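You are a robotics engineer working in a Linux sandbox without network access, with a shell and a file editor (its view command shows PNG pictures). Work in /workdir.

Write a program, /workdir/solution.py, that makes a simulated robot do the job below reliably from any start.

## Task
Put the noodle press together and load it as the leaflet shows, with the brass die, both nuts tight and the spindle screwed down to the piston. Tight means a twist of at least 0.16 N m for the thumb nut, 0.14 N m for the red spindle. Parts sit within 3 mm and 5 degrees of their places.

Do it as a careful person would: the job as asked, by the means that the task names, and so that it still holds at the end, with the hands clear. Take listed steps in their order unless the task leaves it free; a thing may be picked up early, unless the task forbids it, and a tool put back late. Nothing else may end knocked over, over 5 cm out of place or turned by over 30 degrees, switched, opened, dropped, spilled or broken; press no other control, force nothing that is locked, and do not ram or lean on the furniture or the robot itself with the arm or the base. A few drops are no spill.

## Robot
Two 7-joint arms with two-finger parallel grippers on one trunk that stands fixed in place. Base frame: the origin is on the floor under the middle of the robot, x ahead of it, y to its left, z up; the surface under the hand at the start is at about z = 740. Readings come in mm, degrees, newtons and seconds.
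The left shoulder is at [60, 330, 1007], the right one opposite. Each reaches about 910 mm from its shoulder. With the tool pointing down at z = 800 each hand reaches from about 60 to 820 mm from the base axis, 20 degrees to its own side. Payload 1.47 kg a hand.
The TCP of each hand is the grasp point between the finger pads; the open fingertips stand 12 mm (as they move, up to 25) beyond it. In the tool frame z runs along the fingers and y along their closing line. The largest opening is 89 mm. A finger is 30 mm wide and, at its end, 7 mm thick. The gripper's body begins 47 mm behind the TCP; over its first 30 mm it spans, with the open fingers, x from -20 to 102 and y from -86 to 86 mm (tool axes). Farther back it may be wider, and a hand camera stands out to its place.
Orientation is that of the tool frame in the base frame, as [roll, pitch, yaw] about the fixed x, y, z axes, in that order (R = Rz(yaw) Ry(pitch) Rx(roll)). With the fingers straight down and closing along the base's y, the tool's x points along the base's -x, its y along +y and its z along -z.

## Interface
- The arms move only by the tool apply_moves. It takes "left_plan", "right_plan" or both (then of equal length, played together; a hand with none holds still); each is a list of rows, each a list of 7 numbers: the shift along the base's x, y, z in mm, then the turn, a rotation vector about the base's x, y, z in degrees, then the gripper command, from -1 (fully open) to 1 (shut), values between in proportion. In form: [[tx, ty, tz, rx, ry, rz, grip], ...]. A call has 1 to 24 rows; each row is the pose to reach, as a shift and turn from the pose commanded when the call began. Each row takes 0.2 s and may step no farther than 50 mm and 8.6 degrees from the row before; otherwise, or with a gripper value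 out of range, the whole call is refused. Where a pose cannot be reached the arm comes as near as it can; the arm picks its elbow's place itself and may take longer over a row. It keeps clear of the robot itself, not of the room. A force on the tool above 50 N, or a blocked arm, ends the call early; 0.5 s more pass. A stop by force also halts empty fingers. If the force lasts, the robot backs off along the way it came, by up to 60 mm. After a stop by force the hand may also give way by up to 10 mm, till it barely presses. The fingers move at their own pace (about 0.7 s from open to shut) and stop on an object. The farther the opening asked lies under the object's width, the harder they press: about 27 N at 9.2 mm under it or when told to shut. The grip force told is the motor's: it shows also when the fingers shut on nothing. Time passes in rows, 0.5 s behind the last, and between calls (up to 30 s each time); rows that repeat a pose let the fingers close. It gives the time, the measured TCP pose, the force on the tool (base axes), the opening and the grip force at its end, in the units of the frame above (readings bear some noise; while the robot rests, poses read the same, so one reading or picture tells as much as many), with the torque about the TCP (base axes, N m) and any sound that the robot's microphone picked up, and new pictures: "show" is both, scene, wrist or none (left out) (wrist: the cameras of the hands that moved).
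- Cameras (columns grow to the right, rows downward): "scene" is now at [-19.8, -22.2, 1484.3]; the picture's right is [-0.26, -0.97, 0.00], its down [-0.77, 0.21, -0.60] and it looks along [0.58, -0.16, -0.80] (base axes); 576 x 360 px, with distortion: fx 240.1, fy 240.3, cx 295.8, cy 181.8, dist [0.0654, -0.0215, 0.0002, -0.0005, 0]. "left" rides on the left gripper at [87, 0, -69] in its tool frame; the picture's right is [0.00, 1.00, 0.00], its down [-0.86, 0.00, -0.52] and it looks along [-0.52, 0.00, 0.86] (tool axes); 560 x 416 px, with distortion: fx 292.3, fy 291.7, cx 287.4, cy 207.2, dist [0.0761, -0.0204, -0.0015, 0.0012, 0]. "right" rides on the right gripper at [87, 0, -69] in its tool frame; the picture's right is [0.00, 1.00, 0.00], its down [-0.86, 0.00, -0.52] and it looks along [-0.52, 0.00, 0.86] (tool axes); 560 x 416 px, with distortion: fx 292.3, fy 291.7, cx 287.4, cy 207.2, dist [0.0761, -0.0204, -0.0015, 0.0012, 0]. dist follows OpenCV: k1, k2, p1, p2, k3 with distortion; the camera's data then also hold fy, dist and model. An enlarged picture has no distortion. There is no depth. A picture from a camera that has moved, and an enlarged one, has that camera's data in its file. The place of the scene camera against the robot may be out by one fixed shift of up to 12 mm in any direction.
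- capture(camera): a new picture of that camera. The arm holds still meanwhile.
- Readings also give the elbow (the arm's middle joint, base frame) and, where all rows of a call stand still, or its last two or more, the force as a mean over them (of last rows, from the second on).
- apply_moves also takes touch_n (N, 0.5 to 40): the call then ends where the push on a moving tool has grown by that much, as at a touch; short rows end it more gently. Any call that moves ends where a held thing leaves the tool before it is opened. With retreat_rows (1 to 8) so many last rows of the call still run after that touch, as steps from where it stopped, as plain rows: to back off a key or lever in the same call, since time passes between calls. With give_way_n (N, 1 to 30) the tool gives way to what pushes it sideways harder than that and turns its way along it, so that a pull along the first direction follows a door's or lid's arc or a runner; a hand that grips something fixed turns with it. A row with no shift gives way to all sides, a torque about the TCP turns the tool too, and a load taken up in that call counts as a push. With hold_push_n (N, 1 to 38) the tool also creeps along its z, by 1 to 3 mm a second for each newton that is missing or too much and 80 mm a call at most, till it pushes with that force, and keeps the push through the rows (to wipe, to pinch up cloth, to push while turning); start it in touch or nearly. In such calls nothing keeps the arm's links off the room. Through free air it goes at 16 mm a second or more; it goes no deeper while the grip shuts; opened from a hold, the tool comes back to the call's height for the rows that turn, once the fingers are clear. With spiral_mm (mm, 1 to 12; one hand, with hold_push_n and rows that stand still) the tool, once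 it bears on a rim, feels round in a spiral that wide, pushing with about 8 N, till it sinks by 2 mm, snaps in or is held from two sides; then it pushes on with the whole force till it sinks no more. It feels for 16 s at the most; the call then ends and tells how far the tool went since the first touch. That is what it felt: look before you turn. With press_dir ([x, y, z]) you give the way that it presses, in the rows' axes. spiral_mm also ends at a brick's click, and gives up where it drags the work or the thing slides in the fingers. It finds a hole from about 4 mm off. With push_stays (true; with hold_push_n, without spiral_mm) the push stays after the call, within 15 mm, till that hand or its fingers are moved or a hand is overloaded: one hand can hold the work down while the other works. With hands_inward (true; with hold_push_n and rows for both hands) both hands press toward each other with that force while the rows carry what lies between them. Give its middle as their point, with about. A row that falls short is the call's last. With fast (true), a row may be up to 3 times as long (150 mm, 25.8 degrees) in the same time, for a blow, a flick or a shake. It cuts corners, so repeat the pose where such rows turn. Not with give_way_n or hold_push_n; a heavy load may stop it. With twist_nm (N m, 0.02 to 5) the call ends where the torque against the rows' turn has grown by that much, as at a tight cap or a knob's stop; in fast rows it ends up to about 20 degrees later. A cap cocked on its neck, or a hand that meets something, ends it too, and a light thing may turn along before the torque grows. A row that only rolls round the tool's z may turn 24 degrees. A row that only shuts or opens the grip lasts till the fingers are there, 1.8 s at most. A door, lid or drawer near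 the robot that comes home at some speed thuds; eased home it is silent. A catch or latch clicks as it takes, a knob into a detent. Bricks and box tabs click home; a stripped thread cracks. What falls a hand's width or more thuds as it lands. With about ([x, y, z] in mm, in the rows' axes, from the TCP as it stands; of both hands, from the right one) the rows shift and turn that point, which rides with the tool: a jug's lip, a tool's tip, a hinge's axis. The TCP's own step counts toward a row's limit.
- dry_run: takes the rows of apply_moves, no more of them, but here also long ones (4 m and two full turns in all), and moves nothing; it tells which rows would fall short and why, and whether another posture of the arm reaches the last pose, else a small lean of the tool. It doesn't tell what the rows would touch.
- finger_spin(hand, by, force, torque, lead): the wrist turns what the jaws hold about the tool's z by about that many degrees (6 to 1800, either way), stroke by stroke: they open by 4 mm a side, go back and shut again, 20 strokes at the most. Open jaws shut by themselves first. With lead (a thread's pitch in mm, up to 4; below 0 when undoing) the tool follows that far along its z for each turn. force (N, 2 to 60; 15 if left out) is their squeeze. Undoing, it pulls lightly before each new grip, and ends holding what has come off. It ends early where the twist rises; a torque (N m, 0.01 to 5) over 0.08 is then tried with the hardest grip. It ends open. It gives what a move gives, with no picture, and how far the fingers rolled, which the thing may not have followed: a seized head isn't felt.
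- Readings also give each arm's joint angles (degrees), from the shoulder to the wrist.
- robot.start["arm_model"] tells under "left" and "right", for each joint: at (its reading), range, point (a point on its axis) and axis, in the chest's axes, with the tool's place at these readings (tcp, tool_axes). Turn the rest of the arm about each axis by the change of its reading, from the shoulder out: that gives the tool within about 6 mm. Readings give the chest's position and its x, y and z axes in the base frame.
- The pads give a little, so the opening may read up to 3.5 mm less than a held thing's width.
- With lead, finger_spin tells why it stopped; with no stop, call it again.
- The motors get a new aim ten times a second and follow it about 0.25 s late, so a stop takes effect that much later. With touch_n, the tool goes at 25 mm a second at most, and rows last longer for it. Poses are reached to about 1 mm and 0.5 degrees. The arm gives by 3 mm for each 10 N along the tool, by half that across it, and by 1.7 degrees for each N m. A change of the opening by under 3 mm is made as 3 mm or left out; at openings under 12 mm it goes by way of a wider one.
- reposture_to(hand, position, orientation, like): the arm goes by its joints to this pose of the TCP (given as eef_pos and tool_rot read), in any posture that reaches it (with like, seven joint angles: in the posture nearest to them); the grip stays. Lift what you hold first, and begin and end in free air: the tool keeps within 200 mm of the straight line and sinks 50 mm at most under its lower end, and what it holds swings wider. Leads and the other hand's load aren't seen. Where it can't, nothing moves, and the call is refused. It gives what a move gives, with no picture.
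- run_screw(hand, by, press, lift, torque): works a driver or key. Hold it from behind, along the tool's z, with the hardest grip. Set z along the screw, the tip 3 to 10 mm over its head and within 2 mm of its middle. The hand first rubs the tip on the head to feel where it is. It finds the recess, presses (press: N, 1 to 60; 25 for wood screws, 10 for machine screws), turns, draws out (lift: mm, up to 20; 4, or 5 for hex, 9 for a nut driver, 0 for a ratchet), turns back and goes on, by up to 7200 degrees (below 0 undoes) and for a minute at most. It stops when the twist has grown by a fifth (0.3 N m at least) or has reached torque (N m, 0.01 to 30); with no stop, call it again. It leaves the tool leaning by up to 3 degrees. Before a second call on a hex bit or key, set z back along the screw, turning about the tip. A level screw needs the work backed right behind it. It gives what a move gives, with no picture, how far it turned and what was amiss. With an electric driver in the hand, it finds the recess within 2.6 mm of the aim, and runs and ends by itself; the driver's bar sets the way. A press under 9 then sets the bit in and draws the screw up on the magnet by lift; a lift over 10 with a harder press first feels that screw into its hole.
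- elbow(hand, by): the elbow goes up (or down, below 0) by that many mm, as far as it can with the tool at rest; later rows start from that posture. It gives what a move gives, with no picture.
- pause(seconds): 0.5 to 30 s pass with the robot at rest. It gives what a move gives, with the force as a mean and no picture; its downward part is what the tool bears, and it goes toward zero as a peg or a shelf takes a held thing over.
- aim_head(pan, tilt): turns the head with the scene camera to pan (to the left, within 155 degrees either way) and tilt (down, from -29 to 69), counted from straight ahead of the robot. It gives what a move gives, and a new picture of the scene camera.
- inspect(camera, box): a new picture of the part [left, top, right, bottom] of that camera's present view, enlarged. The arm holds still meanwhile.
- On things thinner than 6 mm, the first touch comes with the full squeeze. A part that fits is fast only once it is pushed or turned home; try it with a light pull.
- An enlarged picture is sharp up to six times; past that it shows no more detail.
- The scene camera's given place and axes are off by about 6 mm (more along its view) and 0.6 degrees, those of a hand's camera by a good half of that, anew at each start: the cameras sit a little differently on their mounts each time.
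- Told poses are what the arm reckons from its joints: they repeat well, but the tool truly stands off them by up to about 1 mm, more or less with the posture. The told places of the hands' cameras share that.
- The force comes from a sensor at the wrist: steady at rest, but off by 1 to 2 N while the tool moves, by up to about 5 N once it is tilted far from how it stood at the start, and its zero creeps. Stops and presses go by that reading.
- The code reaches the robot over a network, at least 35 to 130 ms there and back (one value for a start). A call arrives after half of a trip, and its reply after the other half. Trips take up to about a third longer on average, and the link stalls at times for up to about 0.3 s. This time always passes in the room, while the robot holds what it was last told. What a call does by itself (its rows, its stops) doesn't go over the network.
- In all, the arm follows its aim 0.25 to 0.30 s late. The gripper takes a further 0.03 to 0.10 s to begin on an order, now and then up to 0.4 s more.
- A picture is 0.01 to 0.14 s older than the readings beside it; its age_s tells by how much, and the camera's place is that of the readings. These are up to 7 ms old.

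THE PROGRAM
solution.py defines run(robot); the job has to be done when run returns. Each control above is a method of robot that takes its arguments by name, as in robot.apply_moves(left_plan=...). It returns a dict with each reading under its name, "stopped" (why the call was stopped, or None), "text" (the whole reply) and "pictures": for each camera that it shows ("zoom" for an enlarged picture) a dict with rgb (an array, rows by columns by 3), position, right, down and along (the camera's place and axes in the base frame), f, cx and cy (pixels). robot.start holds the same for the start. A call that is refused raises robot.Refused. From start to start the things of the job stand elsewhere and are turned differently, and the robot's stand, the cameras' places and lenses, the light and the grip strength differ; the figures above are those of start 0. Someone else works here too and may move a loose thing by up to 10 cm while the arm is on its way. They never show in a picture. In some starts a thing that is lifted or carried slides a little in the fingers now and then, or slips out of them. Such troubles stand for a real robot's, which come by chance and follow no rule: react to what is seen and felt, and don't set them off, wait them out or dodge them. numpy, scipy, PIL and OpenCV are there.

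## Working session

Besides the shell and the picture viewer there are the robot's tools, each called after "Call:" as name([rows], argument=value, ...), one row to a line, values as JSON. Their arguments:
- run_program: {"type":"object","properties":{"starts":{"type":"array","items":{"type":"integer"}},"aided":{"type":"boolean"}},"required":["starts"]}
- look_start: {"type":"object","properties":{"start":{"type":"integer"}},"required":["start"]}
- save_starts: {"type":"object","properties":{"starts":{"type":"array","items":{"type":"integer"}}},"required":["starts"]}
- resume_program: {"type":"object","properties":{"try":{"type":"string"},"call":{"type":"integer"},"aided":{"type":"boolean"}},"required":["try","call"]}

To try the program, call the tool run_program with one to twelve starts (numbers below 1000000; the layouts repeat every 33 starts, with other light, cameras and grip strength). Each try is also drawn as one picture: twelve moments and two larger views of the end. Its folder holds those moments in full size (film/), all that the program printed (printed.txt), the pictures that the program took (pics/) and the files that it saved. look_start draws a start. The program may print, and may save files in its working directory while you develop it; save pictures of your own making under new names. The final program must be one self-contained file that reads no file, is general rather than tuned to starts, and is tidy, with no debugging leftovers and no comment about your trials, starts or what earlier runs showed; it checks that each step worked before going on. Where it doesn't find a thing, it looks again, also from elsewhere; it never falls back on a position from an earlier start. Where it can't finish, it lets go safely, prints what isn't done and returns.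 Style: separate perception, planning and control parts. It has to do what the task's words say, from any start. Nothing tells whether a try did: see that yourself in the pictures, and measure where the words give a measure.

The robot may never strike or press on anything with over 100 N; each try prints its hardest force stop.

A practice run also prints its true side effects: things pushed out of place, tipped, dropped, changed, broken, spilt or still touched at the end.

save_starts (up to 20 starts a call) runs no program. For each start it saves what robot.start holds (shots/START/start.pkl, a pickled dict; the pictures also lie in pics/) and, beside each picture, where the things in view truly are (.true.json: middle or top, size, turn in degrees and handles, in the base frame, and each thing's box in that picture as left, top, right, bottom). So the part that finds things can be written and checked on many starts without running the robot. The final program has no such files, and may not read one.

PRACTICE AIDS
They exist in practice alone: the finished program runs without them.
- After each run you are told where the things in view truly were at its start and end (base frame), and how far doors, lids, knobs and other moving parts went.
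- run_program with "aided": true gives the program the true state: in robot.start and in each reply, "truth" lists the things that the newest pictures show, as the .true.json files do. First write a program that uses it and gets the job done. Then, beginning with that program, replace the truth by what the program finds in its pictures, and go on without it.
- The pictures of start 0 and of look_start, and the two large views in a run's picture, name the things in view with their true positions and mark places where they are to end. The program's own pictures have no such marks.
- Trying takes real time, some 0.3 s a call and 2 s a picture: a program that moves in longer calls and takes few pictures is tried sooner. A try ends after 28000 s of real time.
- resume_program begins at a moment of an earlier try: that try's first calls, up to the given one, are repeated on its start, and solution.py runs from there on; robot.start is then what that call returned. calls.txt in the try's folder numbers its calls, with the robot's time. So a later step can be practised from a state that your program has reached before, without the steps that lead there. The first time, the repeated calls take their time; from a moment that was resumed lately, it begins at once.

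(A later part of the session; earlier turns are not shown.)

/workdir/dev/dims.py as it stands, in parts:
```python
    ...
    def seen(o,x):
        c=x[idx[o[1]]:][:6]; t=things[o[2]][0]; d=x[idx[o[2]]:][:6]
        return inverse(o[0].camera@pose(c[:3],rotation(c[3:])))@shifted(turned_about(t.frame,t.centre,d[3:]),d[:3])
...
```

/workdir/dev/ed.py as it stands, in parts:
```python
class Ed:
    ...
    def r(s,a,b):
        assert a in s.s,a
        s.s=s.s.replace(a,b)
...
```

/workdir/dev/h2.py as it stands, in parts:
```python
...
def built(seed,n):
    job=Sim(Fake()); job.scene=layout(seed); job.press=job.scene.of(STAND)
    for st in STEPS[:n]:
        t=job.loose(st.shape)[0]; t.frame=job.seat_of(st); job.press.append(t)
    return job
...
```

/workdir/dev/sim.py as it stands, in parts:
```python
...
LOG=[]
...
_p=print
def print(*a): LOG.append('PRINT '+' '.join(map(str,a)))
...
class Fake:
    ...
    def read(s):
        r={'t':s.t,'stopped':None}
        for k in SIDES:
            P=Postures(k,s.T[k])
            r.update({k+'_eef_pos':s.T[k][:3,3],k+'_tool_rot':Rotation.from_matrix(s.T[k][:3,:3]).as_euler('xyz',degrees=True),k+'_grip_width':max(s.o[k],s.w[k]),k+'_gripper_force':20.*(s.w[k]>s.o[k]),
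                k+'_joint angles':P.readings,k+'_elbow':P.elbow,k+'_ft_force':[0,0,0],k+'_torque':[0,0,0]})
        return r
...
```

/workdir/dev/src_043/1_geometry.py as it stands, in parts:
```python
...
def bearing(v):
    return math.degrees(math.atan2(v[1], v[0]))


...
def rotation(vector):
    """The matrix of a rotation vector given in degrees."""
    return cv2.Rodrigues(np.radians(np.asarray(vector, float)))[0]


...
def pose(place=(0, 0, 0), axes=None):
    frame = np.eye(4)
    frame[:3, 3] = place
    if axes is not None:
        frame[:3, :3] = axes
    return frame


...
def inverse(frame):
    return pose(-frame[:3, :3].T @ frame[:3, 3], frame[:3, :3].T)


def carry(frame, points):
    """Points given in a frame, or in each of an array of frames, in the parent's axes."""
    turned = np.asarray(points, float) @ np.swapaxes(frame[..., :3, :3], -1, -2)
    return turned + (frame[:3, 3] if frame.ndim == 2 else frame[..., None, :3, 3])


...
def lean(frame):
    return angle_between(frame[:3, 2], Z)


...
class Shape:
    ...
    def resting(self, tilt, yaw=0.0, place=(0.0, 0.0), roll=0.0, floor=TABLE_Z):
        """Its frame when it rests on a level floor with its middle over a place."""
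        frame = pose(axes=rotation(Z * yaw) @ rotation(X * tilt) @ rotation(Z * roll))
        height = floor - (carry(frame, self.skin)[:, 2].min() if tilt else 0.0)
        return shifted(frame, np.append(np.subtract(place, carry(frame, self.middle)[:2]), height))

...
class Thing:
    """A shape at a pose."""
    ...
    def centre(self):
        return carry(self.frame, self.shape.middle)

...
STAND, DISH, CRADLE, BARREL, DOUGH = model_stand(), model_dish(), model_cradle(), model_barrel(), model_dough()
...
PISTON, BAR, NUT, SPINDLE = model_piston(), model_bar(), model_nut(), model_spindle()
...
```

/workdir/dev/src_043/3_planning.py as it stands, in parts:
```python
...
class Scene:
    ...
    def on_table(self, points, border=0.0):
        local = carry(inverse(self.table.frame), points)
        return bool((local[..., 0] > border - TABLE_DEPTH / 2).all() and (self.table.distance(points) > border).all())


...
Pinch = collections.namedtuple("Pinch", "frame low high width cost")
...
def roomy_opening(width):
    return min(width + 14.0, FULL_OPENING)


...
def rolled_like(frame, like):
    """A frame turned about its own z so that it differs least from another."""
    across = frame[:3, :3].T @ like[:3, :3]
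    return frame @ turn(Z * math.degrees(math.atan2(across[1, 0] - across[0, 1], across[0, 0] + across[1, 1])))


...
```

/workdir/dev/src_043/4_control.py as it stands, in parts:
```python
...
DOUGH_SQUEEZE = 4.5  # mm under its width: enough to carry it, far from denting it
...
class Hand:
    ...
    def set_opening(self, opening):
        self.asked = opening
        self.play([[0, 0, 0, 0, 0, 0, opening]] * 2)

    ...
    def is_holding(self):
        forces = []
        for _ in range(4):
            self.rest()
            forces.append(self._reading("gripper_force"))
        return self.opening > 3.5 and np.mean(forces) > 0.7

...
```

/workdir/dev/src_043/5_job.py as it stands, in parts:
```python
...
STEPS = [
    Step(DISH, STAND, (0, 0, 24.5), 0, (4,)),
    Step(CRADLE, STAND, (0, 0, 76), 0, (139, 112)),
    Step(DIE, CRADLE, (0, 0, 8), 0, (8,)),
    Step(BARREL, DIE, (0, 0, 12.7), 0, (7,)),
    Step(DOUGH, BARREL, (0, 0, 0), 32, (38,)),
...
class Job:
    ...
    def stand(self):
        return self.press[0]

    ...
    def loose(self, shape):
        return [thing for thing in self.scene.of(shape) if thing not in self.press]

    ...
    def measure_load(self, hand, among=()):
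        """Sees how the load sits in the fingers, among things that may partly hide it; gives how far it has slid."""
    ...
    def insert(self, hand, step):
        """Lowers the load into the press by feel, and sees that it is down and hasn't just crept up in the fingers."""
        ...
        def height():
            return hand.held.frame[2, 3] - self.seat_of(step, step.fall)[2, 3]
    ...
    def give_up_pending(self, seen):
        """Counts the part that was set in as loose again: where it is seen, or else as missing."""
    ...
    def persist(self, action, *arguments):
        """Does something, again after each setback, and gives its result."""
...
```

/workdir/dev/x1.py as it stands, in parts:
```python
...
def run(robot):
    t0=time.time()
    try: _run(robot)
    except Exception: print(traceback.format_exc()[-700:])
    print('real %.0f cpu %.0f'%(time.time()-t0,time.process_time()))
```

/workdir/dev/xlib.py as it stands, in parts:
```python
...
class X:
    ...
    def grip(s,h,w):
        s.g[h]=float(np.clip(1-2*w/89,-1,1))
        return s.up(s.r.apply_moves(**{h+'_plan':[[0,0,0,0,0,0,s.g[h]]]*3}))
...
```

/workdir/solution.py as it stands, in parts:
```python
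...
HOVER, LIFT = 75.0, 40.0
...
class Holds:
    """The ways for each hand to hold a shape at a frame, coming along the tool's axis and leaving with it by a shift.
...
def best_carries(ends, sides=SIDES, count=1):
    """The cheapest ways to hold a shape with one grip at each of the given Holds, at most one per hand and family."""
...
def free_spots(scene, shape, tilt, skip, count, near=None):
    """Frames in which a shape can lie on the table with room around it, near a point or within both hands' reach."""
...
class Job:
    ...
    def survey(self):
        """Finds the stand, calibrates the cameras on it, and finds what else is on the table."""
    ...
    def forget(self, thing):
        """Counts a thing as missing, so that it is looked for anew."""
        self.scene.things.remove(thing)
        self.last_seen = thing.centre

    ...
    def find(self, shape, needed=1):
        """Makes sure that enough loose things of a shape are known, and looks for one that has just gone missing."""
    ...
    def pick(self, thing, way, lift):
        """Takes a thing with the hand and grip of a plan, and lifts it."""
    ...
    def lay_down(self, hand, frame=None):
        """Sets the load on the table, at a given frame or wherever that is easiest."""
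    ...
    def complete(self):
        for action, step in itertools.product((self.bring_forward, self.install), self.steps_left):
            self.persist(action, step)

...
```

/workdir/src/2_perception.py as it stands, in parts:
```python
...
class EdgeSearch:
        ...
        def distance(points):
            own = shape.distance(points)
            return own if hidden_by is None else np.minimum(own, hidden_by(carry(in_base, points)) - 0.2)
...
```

```bash
cd /workdir; cat dev/sim.py; cat dev/load.py; cat dev/hooks.py
```

```text
"""Offline planning test: kinematic robot, perfect perception. usage: sim.py seed0 seed1 [v]"""
exec(open('/workdir/dev/load.py').read())
import traceback
L=pickle.load(open('/workdir/dev/layouts.pkl','rb'))
LOG=[]
def trace(*a): LOG.append(' '.join(str(x) for x in a).replace('np.float64',''))
dump=lambda *a:0
_p=print
def print(*a): LOG.append('PRINT '+' '.join(map(str,a)))
def layout(seed):
    r=np.random.default_rng(seed)
    while True:
        a,b=(seed,seed) if seed<20 else r.integers(20,size=2)
        M=L[b][0]@inverse(L[a][0]); M[2,3]=0
        T=[Thing(SHAPES[n],M@f) for n,f in L[a][1]]; sc=Scene(Thing(TABLE,L[b][0]),T)
        if seed>=20:
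            for t in T:
                if t.shape in PINCHES:
                    for _ in range(20):
                        sh=np.append(r.uniform(-1,1,2)*(70 if r.random()<.2 else 15),0); n=Thing(t.shape,shifted(turned_about(t.frame,t.centre,Z*r.uniform(-180,180)),sh))
                        if min(min(o.distance(n.skin).min(),n.distance(o.skin).min()) for o in T if o is not t)>14 and sc.on_table(n.skin,10): t.frame=n.frame; break
        if max(min(length(t.centre-s) for s in SHOULDERS.values()) for t in T if t.shape in PINCHES)<908: return sc
class Fake:
    class Refused(Exception): pass
    def __init__(s):
        s.T={k:tool_of(k,PARKED[k]) for k in SIDES}; s.o={k:89. for k in SIDES}; s.w={k:0 for k in SIDES}; s.t=0; s.start=s.read()
    def read(s):
        r={'t':s.t,'stopped':None}
        for k in SIDES:
            P=Postures(k,s.T[k])
            r.update({k+'_eef_pos':s.T[k][:3,3],k+'_tool_rot':Rotation.from_matrix(s.T[k][:3,:3]).as_euler('xyz',degrees=True),k+'_grip_width':max(s.o[k],s.w[k]),k+'_gripper_force':20.*(s.w[k]>s.o[k]),
                k+'_joint angles':P.readings,k+'_elbow':P.elbow,k+'_ft_force':[0,0,0],k+'_torque':[0,0,0]})
        return r
    def apply_moves(s,**a):
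        for k in SIDES:
            if k+'_plan' in a:
                o=s.T[k]
                for row in a[k+'_plan']:
                    n=pose(o[:3,3]+row[:3],rotation(row[3:6])@o[:3,:3]); d=inverse(s.T[k])@n
                    assert length(d[:3,3])<=50 and length(rotation_vector(d[:3,:3]))<=8.6,'step'
                    if Postures(k,n).reach>646: trace('OVERREACH',k,Postures(k,n).reach)
                    s.T[k]=n; s.o[k]=(1-row[6])*44.5; s.t+=.2
                    if s.o[k]>s.w[k]+1: s.w[k]=0
        s.t+=.6
        return s.read()
Hand.picture=lambda *a:None
_close=Hand.close_on
def close_on(h,shape,tool,width):
    h.straight(tool); h.rig.robot.w[h.side]=width; h.rig.robot.o[h.side]=0; h.set_opening(width-4.5 if shape is DOUGH else 0)
Hand.close_on=close_on
Hand.screw=lambda *a:0.3
Hand.feel_down=lambda h,z,*a:h.straight(shifted(h.tool,Z*(z-h.tool[2,3]))) or True
fit_thing=lambda v,t,*a,**k:Thing(t.shape,t.frame,1)
best_fit=lambda v,s,f,*a,**k:Thing(s,f[0],1)
class Sim(Job):
    def look_for(s,hand,thing): return True
    def measure_load(s,*a): return 0
    def measure_press(s,*a): pass
    def confirm(s,*a): pass
    def calibrate_hand(s,*a): pass
    def find_posts(s,*a): pass
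    def find(s,*a): s.last_seen=None
    def forget(s,t): pass
    def insert(s,hand,step): hand.straight(shifted(hand.tool,Z*(s.seat_of(step,step.fall)[2,3]-hand.held.frame[2,3])))
def go(seed):
    LOG.clear(); job=Sim(Fake()); job.scene=layout(seed); job.press=job.scene.of(STAND); t0=time.time(); res='ok'
    try: job.complete(); job.park(*job.hands.values())
    except Trouble as t: res='FAIL %s'%t
    except Exception: res='CRASH '+traceback.format_exc()[-600:]
    return job,res,time.time()-t0
if __name__=='__main__':
  for seed in (range(int(sys.argv[1]),int(sys.argv[2])) if sys.argv[1].isdigit() else eval(sys.argv[1])):
    job,res,dt=go(seed)
    sb=collections.Counter(l[15:] for l in LOG if 'setback' in l)
    _p(seed,res,'cpu %.0f t %.0f'%(dt,job.rig.robot.t),'wind',sum('winding' in l for l in LOG),'over',sum('OVERR' in l for l in LOG),dict(sb),
       ('stand',job.stand.centre[:2].round(),round(bearing(job.stand.frame[:3,0])),[(t.shape.name,t.centre[:2].round(),round(bearing(t.frame[:3,0]))) for t in job.scene.things if t not in job.press and t.shape.name in res]) if res!='ok' else '',flush=True)
    if sys.argv[-1]=='v': _p('\n'.join(l[:200] for l in LOG))
import glob,pickle,sys,time,os
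for f in sorted(glob.glob('/workdir/src/[0-9]_*.py')): exec(compile(open(f).read(),f,'exec'))
np.set_printoptions(precision=2,suppress=True,linewidth=170)
sys.path.insert(0,'/workdir/dev')
from rect import tile
NAMES={'noodle press stand':STAND,'noodle dish':DISH,'wooden cradle':CRADLE,'brass die':DIE,'slotted steel die':STEEL_DIE,'steel barrel':BARREL,'rice dough':DOUGH,'piston':PISTON,'cross bar':BAR,'thumb nut':NUT,'red spindle':SPINDLE,'spindle rest':REST,'dough board':BOARD}
def truth_thing(t):
    sh=NAMES[t['name']]; c=t['centre']
    return Thing(sh,pose((c[0],c[1],t['foot_top_z'][0]),rotation(Z*t['yaw'])))
def overlay(view,things,scale=1,hidden_by=None,gamma=.75,col=(0,255,0)):
    im=cv2.resize(((view.rgb/255.)**gamma*255).astype(np.uint8)[...,::-1],None,fx=scale,fy=scale,interpolation=cv2.INTER_CUBIC).copy()
    for t in things:
        s=EdgeSearch(view,t.shape,inverse(view.camera)@t.frame,1,hidden_by)
        if len(s.points):
            for p in s.start: cv2.circle(im,tuple(np.round(((p+.5)*scale-.5)*16).astype(int)),14,col,-1,cv2.LINE_AA,4)
    return im
SHAPES={s.name:s for s in ON_TABLE+[LEAFLET,TABLE]}
class Shot:
    def __init__(s,run,n):
        s.read(sorted(glob.glob('/workdir/runs/%s*/v%03d_*.pkl'%(run,n)),key=lambda f:len(f.split('/')[3]))[0])
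    def read(s,f):
        d=s.d=pickle.load(open(f,'rb')); th=lambda t:t and Thing(SHAPES[t[0]],t[1])
        s.view=View(cv2.imdecode(d['png'],1),*d['cam']); s.things=[th(t) for t in d['things']]; s.press=[s.things[i] for i in d['press']]; s.scene=Scene(th(d['table']),s.things)
        s.shown=[th(t) for t in d['shown']]; s.side=min(SIDES,key=lambda k:length((d['tools'][k][0]@CAMERA_AT)[:3,3]-s.view.eye))
        s.tool,s.opening=d['tools'][s.side]; s.fingers=fingers_at(s.tool,s.opening); s.load=th(d['hands'][s.side][1]); s.held=s.load and Thing(s.load.shape,s.tool@s.load.frame)
def save(ims,cols=2): cv2.imwrite('/tmp/a.png',tile(ims,cols))
def rectify(view,frame,z,x0,x1,y0,y1,s=14):
    xs=np.arange(x0,x1,1/s); ys=np.arange(y0,y1,1/s); P=np.stack(np.broadcast_arrays(xs[None],ys[:,None],z),-1).astype(float)
    px=view.project(carry(frame,P)).astype(np.float32); im=cv2.remap(((view.rgb/255.)**.8*255).astype(np.uint8)[...,::-1],px[...,0],px[...,1],cv2.INTER_CUBIC)
    for x in range(int(np.ceil(x0)),int(x1)):
        for y in range(int(np.ceil(y0)),int(y1)):
            if x%2==0 and y%2==0: cv2.circle(im,(int((x-x0)*s),int((y-y0)*s)),2 if x%10==0 and y%10==0 else 1,(0,255,0) if x%10 or y%10 else (0,0,255),-1)
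    return im
import json
def zoom_views(run,first,count):
    fs=sorted(glob.glob('/workdir/runs/%s*/pics/*_zoom.json'%run))[first:first+count]
    return [View.of(dict(json.load(open(f)),rgb=cv2.imread(f[:-4]+'png')[...,::-1].copy())) for f in fs]
def load_state(run,call=None):
    fs=sorted(glob.glob('/workdir/runs/%s*/state_c*.pkl'%run),key=lambda f:int(f.split('_c')[-1][:-4]))
    d=pickle.load(open(fs[-1] if call is None else [f for f in fs if f.endswith('_c%d.pkl'%call)][0],'rb')); th=lambda t:t and Thing(SHAPES[t[0]],t[1])
    job=Job.__new__(Job); job.scene=Scene(th(d['table']),[th(t) for t in d['things']]); job.press=[job.scene.things[i] for i in d['press']]; return job
trace=show=lambda *a:0
def last_shot(run,call):
    fs=sorted(glob.glob('/workdir/runs/%s/v*.pkl'%run)); best=None
    for f in fs:
        if pickle.load(open(f,'rb'))['calls']<=call: best=int(f.split('/v')[-1][:3])
    return Shot(run,best)
def job_of(s):
    job=Job.__new__(Job); job.scene=s.scene; job.press=s.press; return job
def top(sc,extra=(),s=.8):
    im=np.full((int(900*s),int(1600*s),3),255,np.uint8)
    P=lambda p:(int((800-p[1])*s),int((1100-p[0])*s))
    for t,c in [(t,(0,0,0)) for t in sc.things+[sc.table]]+[(t,(0,0,255)) for t in extra]:
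        for p in t.skin: cv2.circle(im,P(p),1,c,-1)
    return im


# ---- development hooks ----
import os,time,pickle,base64,traceback,zlib
np.set_printoptions(precision=2,suppress=True,linewidth=200)
_D={'n':0,'rig':None}
def _f(a):
    if isinstance(a,(float,np.floating)): return '%.2f'%a
    return str(a).replace('np.float64','').replace('array','')
def trace(*a):
    r=_D['rig']
    with open('log.txt','a') as f: _print('[%d %.0fs]'%(_D.get('calls',0),r.readings['t'] if r else 0),*map(_f,a),file=f)
_print=print
def print(*a): trace('PRINT',*a); _print(*a)
def show(view,things,tag,hidden_by=None):
    im=((view.rgb/255.)**.8*255).astype(np.uint8)[...,::-1].copy()
    for t in things:
        h=hidden_by
        if h is not None and getattr(h,'__name__','')=='before': h=h(t)
        s=EdgeSearch(view,t.shape,inverse(view.camera)@t.frame,1,h)
        if len(s.points):
            for p in s.start: cv2.circle(im,tuple(np.round(p*16).astype(int)),10,(0,255,0),-1,cv2.LINE_AA,4)
    if _D.get('last_truth') and tag in('look','placed','thread','load'):
        for t in things:
            c=[q for q in _D['last_truth'] if t.shape.name.split()[-1] in q['name'] and 'board' not in q['name'] and 'rest' not in q['name']]
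            if c: q=min(c,key=lambda q:length(t.centre-q['centre'])); trace('      err',t.centre-q['centre'])
    if _D.get('job') and _D['job'].scene:
        j=_D['job']; pickle.dump(dict(state(j),truth=_D.get('last_truth'),png=cv2.imencode('.png',view.rgb)[1],cam=(view.camera,view.f,*view.centre),shown=[(t.shape.name,t.frame) for t in things],tools={s:(h.tool,h.opening) for s,h in j.hands.items()}),open('v%03d_%s.pkl'%(_D['n']+1,tag),'wb'))
    _D['n']+=1; cv2.putText(im,'%d %s c%d'%(_D['n'],tag,_D.get('calls',0)),(4,14),0,.5,(0,255,255)); cv2.imwrite('v%03d_%s.jpg'%(_D['n'],tag),im)
_call=Rig.call
def _logged(self,name,**k):
    _D['rig']=self; r=_call(self,name,**k); _D['calls']=_D.get('calls',0)+1
    if r.get('stopped') and 'asked' not in r['stopped']: trace('STOP',name,r['stopped'])
    if _D.get('joints',1) and name in('apply_moves','reposture_to','elbow'):
        for s,h in self.hands.items():
            if s+'_plan' in k or k.get('hand')==s:
                P=Postures(s,h.tool); dv=h.joints-P.readings
                if np.abs(dv).max()>_D.get('joints',30): trace('   J',s[0],np.round(stance_of(s,h.tool)),'q',np.round(h.joints),'nat',np.round(P.readings),'elbow',np.round(h._reading('elbow')),np.round(P.elbow))
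    if name=='inspect' and r.get('truth'): _D['last_truth']=r['truth']
    return r
Rig.call=_logged
SHAPES={s.name:s for s in ON_TABLE+[LEAFLET,TABLE]}
def state(job):
    th=lambda t:(t.shape.name,t.frame)
    st=dict(table=th(job.scene.table),things=[th(t) for t in job.scene.things],press=[job.scene.things.index(t) for t in job.press],head=job.rig.head_error,pending=job.pending and job.scene.things.index(job.pending),last_seen=job.last_seen,
        hands={s:(h.asked,h.load and th(h.load),h.camera_error) for s,h in job.hands.items()},calls=_D.get('calls',0),
        lens={c:dict(f=p['f'],cx=p['cx'],cy=p['cy'],shape=np.shape(p['rgb'])) for c,p in job.rig.robot.start['pictures'].items()})
    return st
def dump(job,tag):
    if not job.scene: return
    pickle.dump(state(job),open('state_c%d.pkl'%_D.get('calls',0),'wb')); trace('== step',tag)
_init=Job.__init__
def _init2(self,robot): _init(self,robot); _D['job']=self
Job.__init__=_init2
def restore(job,st):
    th=lambda t:Thing(SHAPES[t[0]],t[1])
    job.scene=Scene(th(st['table']),[th(t) for t in st['things']]); job.press=[job.scene.things[i] for i in st['press']]; job.rig.head_error=st['head']
    for s,(a,l,e) in st['hands'].items(): h=job.hands[s]; h.asked=a; h.load=l and th(l); h.camera_error=e
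    job.rig.robot.start['pictures']={c:dict(p,rgb=np.zeros(p['shape'],np.uint8)) for c,p in st['lens'].items()}
    job.pending=st.get('pending') and job.scene.things[st['pending']]; job.last_seen=st.get('last_seen')
    _D['calls']=st['calls']; job.rig.aim_head()
```

View /workdir/runs/043_start106/film.png

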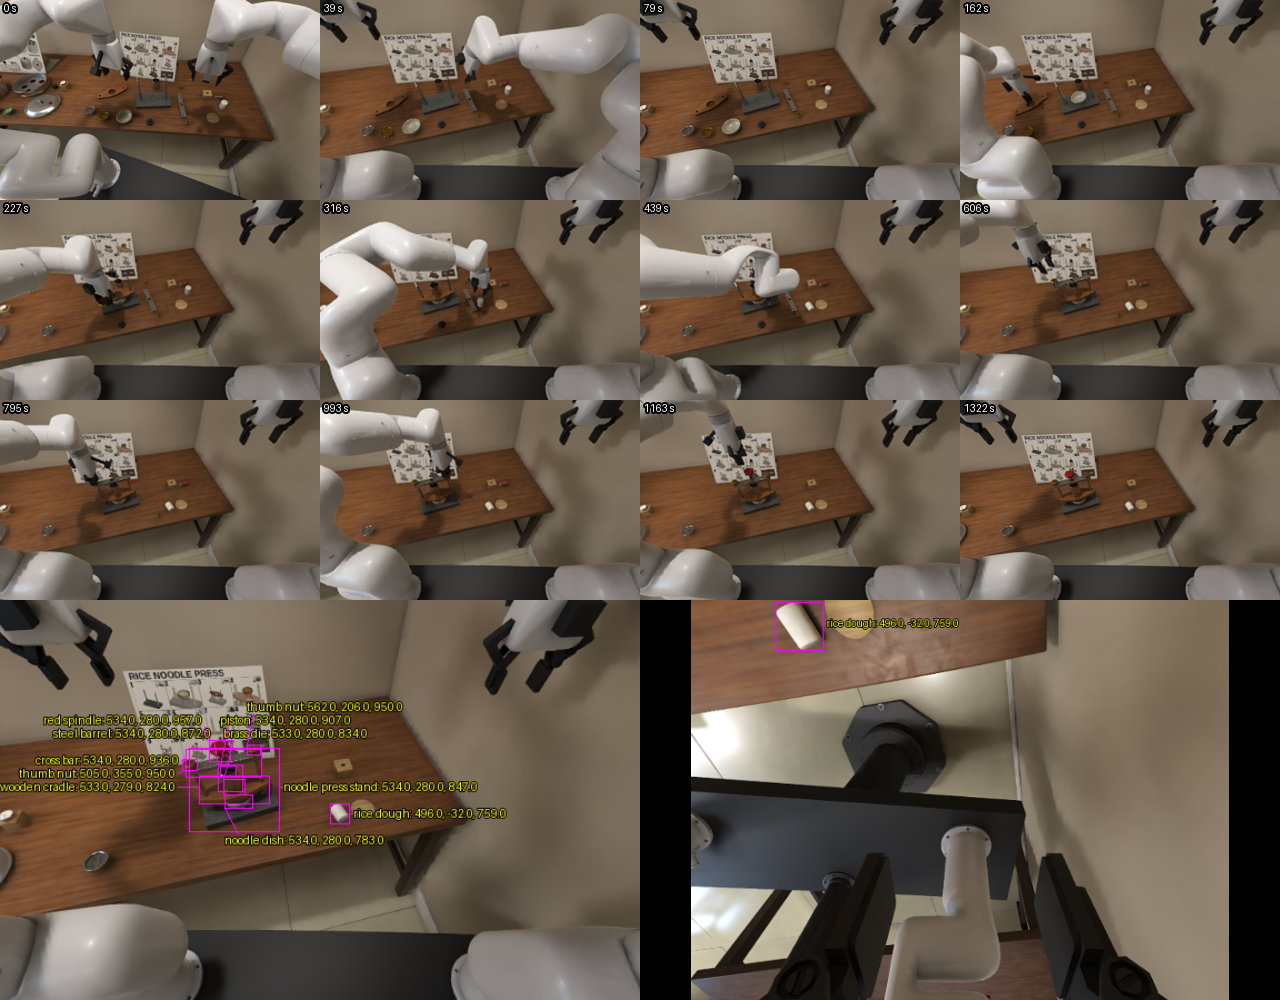

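```bash
cd /workdir; cat > /tmp/e.py <<'EOF'
import sys; sys.path.insert(0,'/workdir/dev')
from ed import Ed
with Ed('src/4_control.py') as e:
    e.r("DOUGH_SQUEEZE = 4.5  #","DOUGH_SQUEEZE = 6.5  #")
    e.r("""        if abs(self.opening - width) > (8.0 if shape is DOUGH else 6.0):""",
        """        if not self.is_holding() if shape is DOUGH else abs(self.opening - width) > 6.0:""")
    e.r("self.set_opening(roomy_opening(self.opening + 6 * soft))","self.set_opening(roomy_opening(self.opening + DOUGH_SQUEEZE * soft))")
with Ed('src/3_planning.py') as e:
    e.r("Pinch(pose(), 2, 14, 39.4, 3)]","Pinch(pose(), 20, 33, 39.4, 3)]")
    e.r('''    if not shape.period:
        return rolled_like(frame, like)
''','''    if shape is DOUGH and frame[:3, 2] @ like[:3, 2] < -0.5:
        frame = frame @ pose(2 * shape.middle, rotation(X * 180))
    if not shape.period:
        return rolled_like(frame, like)
''')
    e.r('''        self.floor = np.full(live.shape, np.inf)
''','''        if shape is DOUGH and lean(frame) > 45 and not grips:  # held gently by one end, it would swing down
            live &= np.array([[grip.family[0] == 1] for grip in self.grips])
        self.floor = np.full(live.shape, np.inf)
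''')
with Ed('src/5_job.py') as e:
    e.r('''        most_shift, most_lean = (4.5, 8.0) if thing.shape is DOUGH else (3.0, 3.5)  # the dough has play in the barrel
''','''        most_shift, most_lean = (4.5, 8.0) if thing.shape is DOUGH else (3.0, 3.5)  # the dough has play in the barrel
        least_score = {CRADLE: 0.42, BAR: 0.42, SPINDLE: 0.5}.get(thing.shape, 0.6)  # round seats look like their parts
''')
    e.r("in_line = seen.score > 0.35 and","in_line = seen.score > least_score and")
    e.r("self.give_up_pending(seen if seen.score > 0.45 else None)","self.give_up_pending(seen if seen.score > least_score else None)")
    e.r('''        if seen.score < 0.35:
            self.give_up_pending(None)''','''        if seen.score < 0.45:
            self.give_up_pending(None)''')
EOF
python3 /tmp/e.py; grep -h "closed dough" runs/0[34]*/log.txt | awk '{print $5,$6}' | sort -k2 -n | awk 'NR<6{print} {a[NR]=$0} END{print "..."; for(i=NR-4;i<=NR;i++)print a[i]; print NR}'; grep -n -A40 "closed piston" runs/041_start9/log.txt | grep -v " J " | cut -c1-170 | head -70
```

```text
37.20 0.1
35.30 1.3
35.50 1.4
35.50 1.4
36.00 1.4
...
34.80 2.6
35.60 2.8
35.30 3.0
35.60 3.1
36.40 3.2
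56
180:[286 569s] closed piston 17.50 28.1 push [ 0.2 -0.2 -0.2]
181-[288 571s]       err [-0.04  0.18 -1.92]
182-[288 571s] load [-0.5  -0.36  1.08] [ 0.05 -0.03  0.02] 0.82 depth 10.00
183-[291 580s]       err [-0.17 -0.3  -1.2 ]
184-[291 580s] load [0.65 0.14 0.02] [0.13 0.48 0.05] 0.77 depth 10.00
185-[292 580s] press [-0.13 -1.13 -0.97] -0.31 0.51
186-[296 587s] lower left -0.00
187-[297 587s]       err [2.3  0.5  0.65]
188-[297 587s] load [ 2.52  0.26 -0.67] [0.1  3.78 0.04] 0.67 depth 11.00
189-[297 587s] inserted 1.59
190-[298 589s] lower left 0.79
191-[299 589s]       err [2.27 0.91 3.13]
192-[299 589s] load [ 0.98  0.05 -2.06] [ 0.16 -2.73  0.05] 0.71 depth 13.00
193-[299 589s] inserted 3.03
194-[299 589s]    spiral from 938.40
195-[300 608s]    spiral to 926.10
196-[302 609s]       err [1.59 0.21 1.91]
197-[302 609s] load [ 0.49  0.13 -2.92] [ 0.09 -0.01  0.03] 0.72 depth 15.00
198-[303 610s] lower left -6.18
199-[304 610s]       err [1.94 0.23 2.69]
200-[304 610s] load [ 0.6   0.15 -0.6 ] [-0.01  0.35 -0.  ] 0.69 depth 15.00
201-[304 610s] inserted -5.41
202-[307 615s] press [-0.25 -0.2  -0.23] -0.08 0.54
203-[308 615s] placed piston [0.06 0.08 0.97] 0.64 0.77
204-[308 615s]       err [ 0.03 -0.85 -0.06]
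205-[308 615s] == step 6
206-[308 615s] plans cross bar [('Carry', (8.6), 'left', (1, -10, 0))]
207-[311 625s] look cross bar (([-0.53,  0.  , -0.02]), 0.58, 1.52, 0.51, 0.0)
208-[311 625s]       err [ 0.94  0.23 -0.34]
209-[316 633s] closed cross bar 28.00 27.8 push [ 0.4 -0.1 -0.1]
210-[318 635s]       err [ 0.67  0.35 -0.86]
211-[318 635s] load [ 0.1  -0.45  1.09] [-0.19 -0.74 -0.1 ] 0.72 depth 10.00
212-[318 635s] lookout cross bar [-80.   0.  50.] [0. 1.]
213-[320 641s]       err [ 0.44  1.26 -0.84]
214-[320 641s] load [-0.78 -0.07 -0.1 ] [-0.    0.42  0.  ] 0.71 depth 10.00
215-[321 641s] press [-0.34  1.37  0.96] 0.35 0.55
216-[327 651s]    dip 0.20 [ 0.61  0.   -0.6 ] [-0.03  0.08 -0.03]
217-[328 653s] lower left 0.24
218-[329 653s]       err [ 0.21  0.65 -0.76]
219-[329 653s] load [ 0.71 -0.    0.26] [ 0.1  -0.57 -0.06] 0.71 depth 10.00
220-[329 653s] inserted 0.11
```

```bash
cd /workdir; cat > /tmp/e.py <<'EOF'
import sys; sys.path.insert(0,'/workdir/dev')
from ed import Ed
with Ed('src/4_control.py') as e:
    e.r("""        self.set_opening(width - DOUGH_SQUEEZE if shape is DOUGH else 0.0)
""","""        soft = shape is DOUGH
        self.set_opening(width - DOUGH_SQUEEZE if soft else 0.0)
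""")
    e.r("""        if not self.is_holding() if shape is DOUGH else abs(self.opening - width) > 6.0:""",
        """        if soft and not self.is_holding() or abs(self.opening + soft * DOUGH_SQUEEZE - width) > 6.0:""")
EOF
python3 /tmp/e.py; cat dev/zp.py; for r in runs/04[12]_start*; do echo "== $r"; awk '/closed piston/{p=1} /== step 6/{p=0} p' $r/log.txt | grep -v " J " | awk '/lower left/{q=1} q' | grep -E "lower|inserted|spiral|ease|err|PRINT" | cut -d']' -f2- | sed 's/  */ /g; s/\[[^]]*\]$//;' | tr '\n' '|' | cut -c1-520; echo; done
```

```text
import pickle,glob,sys,re,numpy as np
for run in sorted(sum((glob.glob('runs/%s_start*'%r) for r in sys.argv[1:]),[])):
    try: log=open(run+'/log.txt').read().split('\n')
    except: continue
    idx=[i for i,l in enumerate(log) if 'placed piston' in l]
    if not idx: continue
    i=idx[-1]; j=max(k for k in range(i) if 'inserted' in log[k])
    c=int(re.match(r'\[(\d+)',log[j]).group(1)); c2=int(re.match(r'\[(\d+)',log[i]).group(1))
    k0=max(k for k in range(j) if 'closed piston' in log[k])
    ease=[re.sub(r'\s+',' ',l) for l in log[k0:j] if 'ease' in l]
    es=['%s:%s'%(l.split('ease ')[1].split()[0],l.split('[')[2].split(']')[0].split()[-1]) for l in ease]
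    Z={}
    for f in sorted(glob.glob(run+'/v*.pkl')):
        d=pickle.load(open(f,'rb')); t=d.get('truth') or []
        g=lambda n:[x['centre'][2] for x in t if x['name']==n]
        Z[d['calls']]=g('steel barrel')+g('piston')+g('rice dough')
    pl=[l for l in log[:j] if 'plans piston' in l][-1].split('plans piston')[1][:45]
    print(run[5:],log[j].split(']')[1],'held',Z.get(c),'after',Z.get(c2),'end',Z[max(Z)],pl,' '.join(es[-5:]))
== runs/041_start23
 lower left -0.21| err | inserted -0.09| err |

== runs/041_start30
 lower left -0.45| err | inserted -0.55| err |

== runs/041_start45
 lower left 1.64| ease 0.50 [-0.2 0.2 2. ] | err | inserted -0.28| err |

== runs/041_start53
 lower left 0.29| err | inserted 0.48| err |

== runs/041_start54
 lower left -0.17| err | inserted -0.36| err |

== runs/041_start55
 lower left 1.52| ease 0.80 [ 0.1 -0.1 1.9] | ease 0.80 [-0.3 -0.3 3.2] | ease 0.80 [-0.4 -0.2 3.3] | ease 0.70 [-1.1 -0.7 4.3] | err | inserted 1.08| err |

== runs/041_start56
 lower left 8.33| ease 8.40 [ 0.2 -0.1 1.7] | ease 7.90 [ 0.1 -0.1 3.4] | ease 6.40 [ 0.3 -0. 4.1] | ease 5.20 [-0. 0.1 4.4] | ease 3.50 [-0.1 -0.1 4.4] | ease 2.20 [-0.4 -0.6 4.9] | ease 1.40 [-0.3 -0.5 5.3] | ease 0.20 [-0.6 -0.5 6. ] | err | inserted -0.74| err |

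== runs/041_start63
 lower left -0.23| err | inserted 0.54| err |

== runs/041_start75
 lower left -0.54| err | inserted -0.93| err |

== runs/041_start9
 lower left -0.00| err | inserted 1.59| lower left 0.79| err | inserted 3.03| spiral from 938.40| spiral to 926.10| err | lower left -6.18| err | inserted -5.41| err |

== runs/042_start53
 lower left 8.15| ease 8.00 [-0.8 -0.5 2.6] | ease 6.70 [-0.7 -0.7 4. ] | ease 6.10 [-0.8 -0.6 5.6] | ease 4.20 [-0.1 -0.4 5.5] | ease 2.30 [-0.4 -0.4 5.4] | ease 1.40 [ 0.2 -0.5 5.8] | ease -0.20 [0.1 0.4 5.8] | err | inserted -0.31| err |

== runs/042_start57
 lower left 8.73| ease 8.80 [ 0. -0.8 2.2] | ease 8.50 [-0. -0.9 3.7] | ease 7.40 [-0.6 -0.7 5.8] | ease 6.50 [-0.4 -0.6 6.1] | ease 5.40 [-0.4 -0.7 6.1] | ease 4.50 [ 0.29 -0.5 7. ] | ease 2.90 [-1.61 -1.4 7.5 ] | ease 2.20 [ 0.09 -1.4 6.8 ] | ease 0.80 [-0.31 -1.1 7. ] | ease 0.40 [-0.51 -1.2 7.1 ] | err | inserted 0.01| err |

== runs/042_start58
 lower left -0.12| err | inserted 1.34| err |

== runs/042_start59
 lower left 7.41| ease 6.60 [-0.1 -0.3 0.2] | ease 6.60 [-0.8 -1.3 3.3] | ease 6.40 [-0. 0.2 5.4] | ease 5.10 [0.1 0.2 5.59] | ease 3.20 [-0.1 0.2 5.59] | ease 1.60 [-0.2 -0.6 5.8] | ease 0.30 [-0.8 -0.2 6.29] | err | inserted 0.28| err |

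== runs/042_start60
 lower left -0.13| err | inserted 0.19| err |

== runs/042_start61
 lower left 0.20| err | inserted -0.16| err |

== runs/042_start62
 lower left 8.09| ease 7.60 [ 0.3 -0.2 0. ] | ease 7.60 [-1.2 0.1 3.5] | ease 7.40 [-1.7 0.1 4.7] | ease 5.00 [0. 0.2 4.1] | ease 3.90 [-0.4 0.2 4.7] | ease 1.90 [-0.4 -0.1 4.5] | ease 0.20 [-0.5 0. 4.4] | err | inserted 0.79| err |

== runs/042_start64
 lower left 0.03| err | inserted -0.02| err |

== runs/042_start68
 lower left 7.58| ease 7.60 [-0.2 0.5 2.4] | ease 6.40 [-0.2 0.5 3.9] | ease 5.70 [ 0.2 -0.4 4.8] | ease 3.90 [-0.3 0.9 5.8] | ease 2.50 [-0.6 -0.3 6.2] | ease 1.10 [-0.5 1. 6.4] | ease 0.40 [ 0.2 -0.2 5.6] | err | inserted 0.60| err |

== runs/042_start75
 lower left 7.53| ease 7.50 [ 0.2 -0.1 0.3] | ease 7.30 [-0.2 -1.4 2.8] | ease 6.70 [-0.3 -0.6 4.1] | ease 5.60 [-0.6 -1.3 4.1] | ease 4.30 [-0.6 -0.9 4.2] | ease 2.80 [-0.7 -1.3 4.4] | ease 1.30 [-0.4 -0.1 3.8] | ease 0.40 [-0.6 -1.3 4.6] | err | inserted 0.50| err |
```

```bash
cd /workdir; n=0; for r in runs/0[2-4]*_start*; do [ -f $r/log.txt ] || continue; awk '/closed piston/{p=1} /== step 6/{p=0} p' $r/log.txt | grep -v " J " > /tmp/p.txt; if grep -q "lower left" /tmp/p.txt; then n=$((n+1)); fi; if grep -q -E "spiral|lower left 1[0-9]" /tmp/p.txt; then echo "== $r"; grep -E "lower|inserted|spiral|ease|PRINT" /tmp/p.txt | cut -d']' -f2- | sed 's/  */ /g;' | tr '\n' '|' | cut -c1-420; echo; fi; done; echo $n
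```

```text
== runs/040_start23
 lower left 10.29| ease 9.50 [ 0.1 0.2 -0.5] [-0. 0.02 -0.01]| ease 9.30 [0.2 0.3 3.1] [-0.05 0.03 -0. ]| ease 9.30 [-0.4 -0.5 4.3] [-0.04 0.06 -0.01]| ease 8.00 [-0.2 -0.6 4.9] [-0.04 0.06 0. ]| ease 7.20 [-0.5 -0.9 5.6] [-0.05 0.06 0. ]| ease 5.50 [-0.2 -0.9 5.9] [-0.1 0.07 0. ]| ease 3.50 [-0.5 -0.9 5.5] [-0.05 0.04 0. ]| ease 2.50 [-0.7 -0.9 6.7] [-0.02 -0.01 -0.01]| ease 0.30 [-0.5 -0.4 6. ] [-0.12 0.07 -0.01]| 

== runs/041_start9
 lower left -0.00| inserted 1.59| lower left 0.79| inserted 3.03| spiral from 938.40| spiral to 926.10| lower left -6.18| inserted -5.41|

86
```

```bash
cd /workdir; cat > /tmp/e.py <<'EOF'
import sys; sys.path.insert(0,'/workdir/dev')
from ed import Ed
with Ed('src/5_job.py') as e:
    e.r("if attempt == 1 + bool(step.snug):","if attempt == 1 and not step.snug:")
    e.r("""step.narrows, step.snug)
            self.measure_load(hand, self.press)
""","""step.narrows, step.snug)
            if not step.snug or height() > near_enough:  # a snug part that is down is too hidden to be measured
                self.measure_load(hand, self.press)
""")
EOF
python3 /tmp/e.py; cat > dev/h4.py <<'EOF'
"""lying dough round the half-built press: which plan exists"""
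exec(open('/workdir/dev/h2.py').read().split("if __name__=='__main__':\n  for k")[0])
def lying(k):
    r=np.random.default_rng(k); job=built(k%20,4); t=job.loose(DOUGH)[0]; sc=job.scene
    while True:
        u=r.uniform(0,1); p=t.centre[:2]*u+job.stand.centre[:2]*(1-u)+r.normal(0,60,2)
        f=DOUGH.resting(90,r.uniform(0,360),p); n=Thing(DOUGH,f)
        if min(o.distance(n.skin).min() for o in sc.things if o is not t)>1 and sc.on_table(n.skin,5): t.frame=f; return job,t
for k in range(int(sys.argv[1]),int(sys.argv[2])):
    job,t=lying(k); LOG.clear(); at=carry(inverse(job.stand.frame),t.centre)[:2].round(); c=t.centre[:2].round(); b=round(bearing(t.frame[:3,2])); t0=time.time()
    try: job.persist(job.install,STEPS[4]); res='ok'
    except Trouble as e: res='FAIL %s'%e
    _p(k,c,at,b,res[:40],'%.0fs'%(time.time()-t0),' '.join(l.split('dough')[1][:95] for l in LOG if l.startswith('plans'))[:330].replace("'",''),[l for l in LOG if 'setback' in l][:2],flush=True)
EOF
export OMP_NUM_THREADS=1; (timeout 500 python3 dev/h4.py 0 12 > /tmp/a1.txt 2>&1 &  timeout 500 python3 dev/h4.py 12 24 > /tmp/a2.txt 2>&1; wait); cat /tmp/a1.txt /tmp/a2.txt
```

```text
0 [ 494. -213.] [  63. -135.] -89 ok 12s  [(Relay, (20.7), right, (1, 45, 180))]  [(Carry, (3.9), left, (0, 0, 180))] []
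1 [ 508. -172.] [ 164. -124.] -97 ok 10s  [(Relay, (20.9), right, (1, -45, 0))]  [(Carry, (4.3), left, (0, 5, 180))] []
2 [341. 138.] [-23. -97.] -132 ok 12s  [(Relay, (21.6), left, (1, -45, 0))]  [(Carry, (3.7), left, (0, 0, 0))] []
3 [ 776. -208.] [ 204. -119.] 17 ok 13s  [(Relay, (68.5), right, (1, 105, 180)), (Handover, (19.6), right, (1, -105, 0))] []
4 [ 408. -362.] [271. -45.] -27 ok 9s  [(Relay, (22.9), right, (1, -60, 0))]  [(Carry, (3.8), right, (0, 0, 0))] []
5 [474.  84.] [-69. 182.] -68 ok 9s  [(Relay, (20.3), right, (1, 37, 0))]  [(Carry, (3.6), left, (0, 0, 0))] []
6 [ 629. -227.] [-105.  224.] 45 ok 7s  [(Relay, (24.8), right, (1, -60, 0))]  [(Carry, (4.1), left, (0, -5, 0))] []
7 [611.  -8.] [296. -31.] -9 ok 7s  [(Relay, (28.7), right, (1, 60, 180))]  [(Carry, (3.7), left, (0, 0, 180))] []
8 [ 442. -189.] [ -39. -161.] -166 ok 8s  [(Relay, (20.9), left, (1, -45, 180))]  [(Carry, (3.8), right, (0, 0, 0))] []
9 [546. -71.] [-219.  138.] -170 ok 6s  [(Relay, (20.9), left, (1, 37, 0))]  [(Carry, (4.2), left, (0, 5, 180))] []
10 [ 655. -493.] [ 522. -119.] -36 ok 6s  [(Relay, (28.9), right, (1, 75, 180))]  [(Carry, (4.8), left, (0, 10, 180))] []
11 [398. -77.] [-187. -123.] 94 ok 9s  [(Relay, (20.9), right, (1, -45, 0))]  [(Carry, (3.8), left, (0, 0, 0))] []
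12 [679. -70.] [ 15. -98.] 73 ok 23s  [(Relay, (69.2), right, (1, 105, 0)), (Handover, (20.5), right, (1, -105, 180))] []
13 [ 578. -364.] [-110.  284.] -157 ok 22s  [(Relay, (68.7), right, (1, -90, 180)), (Handover, (20.3), right, (1, -90, 180))] []
14 [ 515. -369.] [258. -78.] 168 ok 10s  [(Relay, (23.6), left, (1, -45, 180))]  [(Carry, (3.6), right, (0, 0, 180))] []
15 [ 439. -336.] [-102. -209.] -146 ok 12s  [(Relay, (22.6), right, (1, -45, 0))]  [(Carry, (3.9), left, (0, 0, 0))] []
16 [ 682. -112.] [145. 141.] 35 ok 15s  [(Relay, (67.6), right, (1, -90, 0)), (Handover, (19.4), right, (1, -105, 0))] []
17 [ 659. -278.] [428.  23.] 43 ok 5s  [(Relay, (25.5), right, (1, 60, 180))]  [(Carry, (3.7), left, (0, 0, 0))] []
18 [ 735. -182.] [ -84. -175.] 118 ok 12s  [(Relay, (22.4), right, (1, 60, 180))]  [(Carry, (4.1), left, (0, -5, 0))] []
19 [442.  90.] [  41. -120.] 104 ok 9s  [(Relay, (22.2), right, (1, -45, 0))]  [(Carry, (3.8), left, (0, -5, 180))] []
20 [ 530. -204.] [  86. -105.] -95 ok 11s  [(Relay, (20.8), right, (1, -45, 0))]  [(Carry, (3.9), left, (0, 0, 0))] []
21 [ 493. -259.] [ 251. -140.] -50 ok 10s  [(Relay, (21.8), right, (1, -60, 0))]  [(Carry, (4.3), left, (0, 5, 180))] []
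22 [342. -64.] [ 179. -103.] 145 ok 10s  [(Relay, (21.5), right, (1, -45, 0))]  [(Carry, (4.5), left, (0, -5, 0))] []
23 [ 718. -176.] [141. -99.] -49 ok 8s  [(Relay, (25.1), right, (1, 60, 180))]  [(Carry, (4.1), right, (0, 0, 0))] []
```

```bash
cd /workdir; cat dev/mk.py; cat > dev/x9.py <<'EOF'
# dev only: lay the dough on its side first, then do the job as far as the piston
def run(robot):
    t0=time.time(); job=Job(robot); del STEPS[6:]
    try:
        job.survey()
        def tip():
            job.find(DOUGH); t=job.loose(DOUGH)[0]
            if lean(t.frame)>45: return
            picks=Holds(job.scene,DOUGH,t.frame,Z*LIFT,[t]); r=np.random.default_rng(int(t.centre[0]))
            spots=free_spots(job.scene,DOUGH,90,[t],4,t.centre)
            spots=[DOUGH.resting(90,r.uniform(0,360),carry(s,DOUGH.middle)[:2]) for s in spots[1:]]
            way=min((w for s in spots for w in best_carries([picks,Holds(job.scene,DOUGH,s,Z*LIFT,[t])])),key=lambda w:w.cost)
            job.lay_down(job.pick(t,way,picks.shift),way.frames[1]); job.forget(job.loose(DOUGH)[0]); job.find(DOUGH)
        job.persist(tip); print('tipped')
        job.complete(); print('done')
    except Exception: print(traceback.format_exc()[-700:])
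    for hand in job.hands.values(): job.persist(job.withdraw,hand)
    print('real %.0f'%(time.time()-t0))
EOF
python3 dev/mk.py dev/x9.py; python3 -m py_compile solution.py
```

```text
import sys,glob,base64
s=''.join(open(f).read() for f in sorted(glob.glob('/workdir/src/[0-9]_*.py')))+open('/workdir/dev/hooks.py').read()
if len(sys.argv)>2: s+='\nSTATE=pickle.loads(base64.b64decode(%r))\n'%base64.b64encode(open(sys.argv[2],'rb').read()).decode()
s+=open(sys.argv[1]).read()
compile(s,'solution.py','exec'); open('/workdir/solution.py','w').write(s)
```

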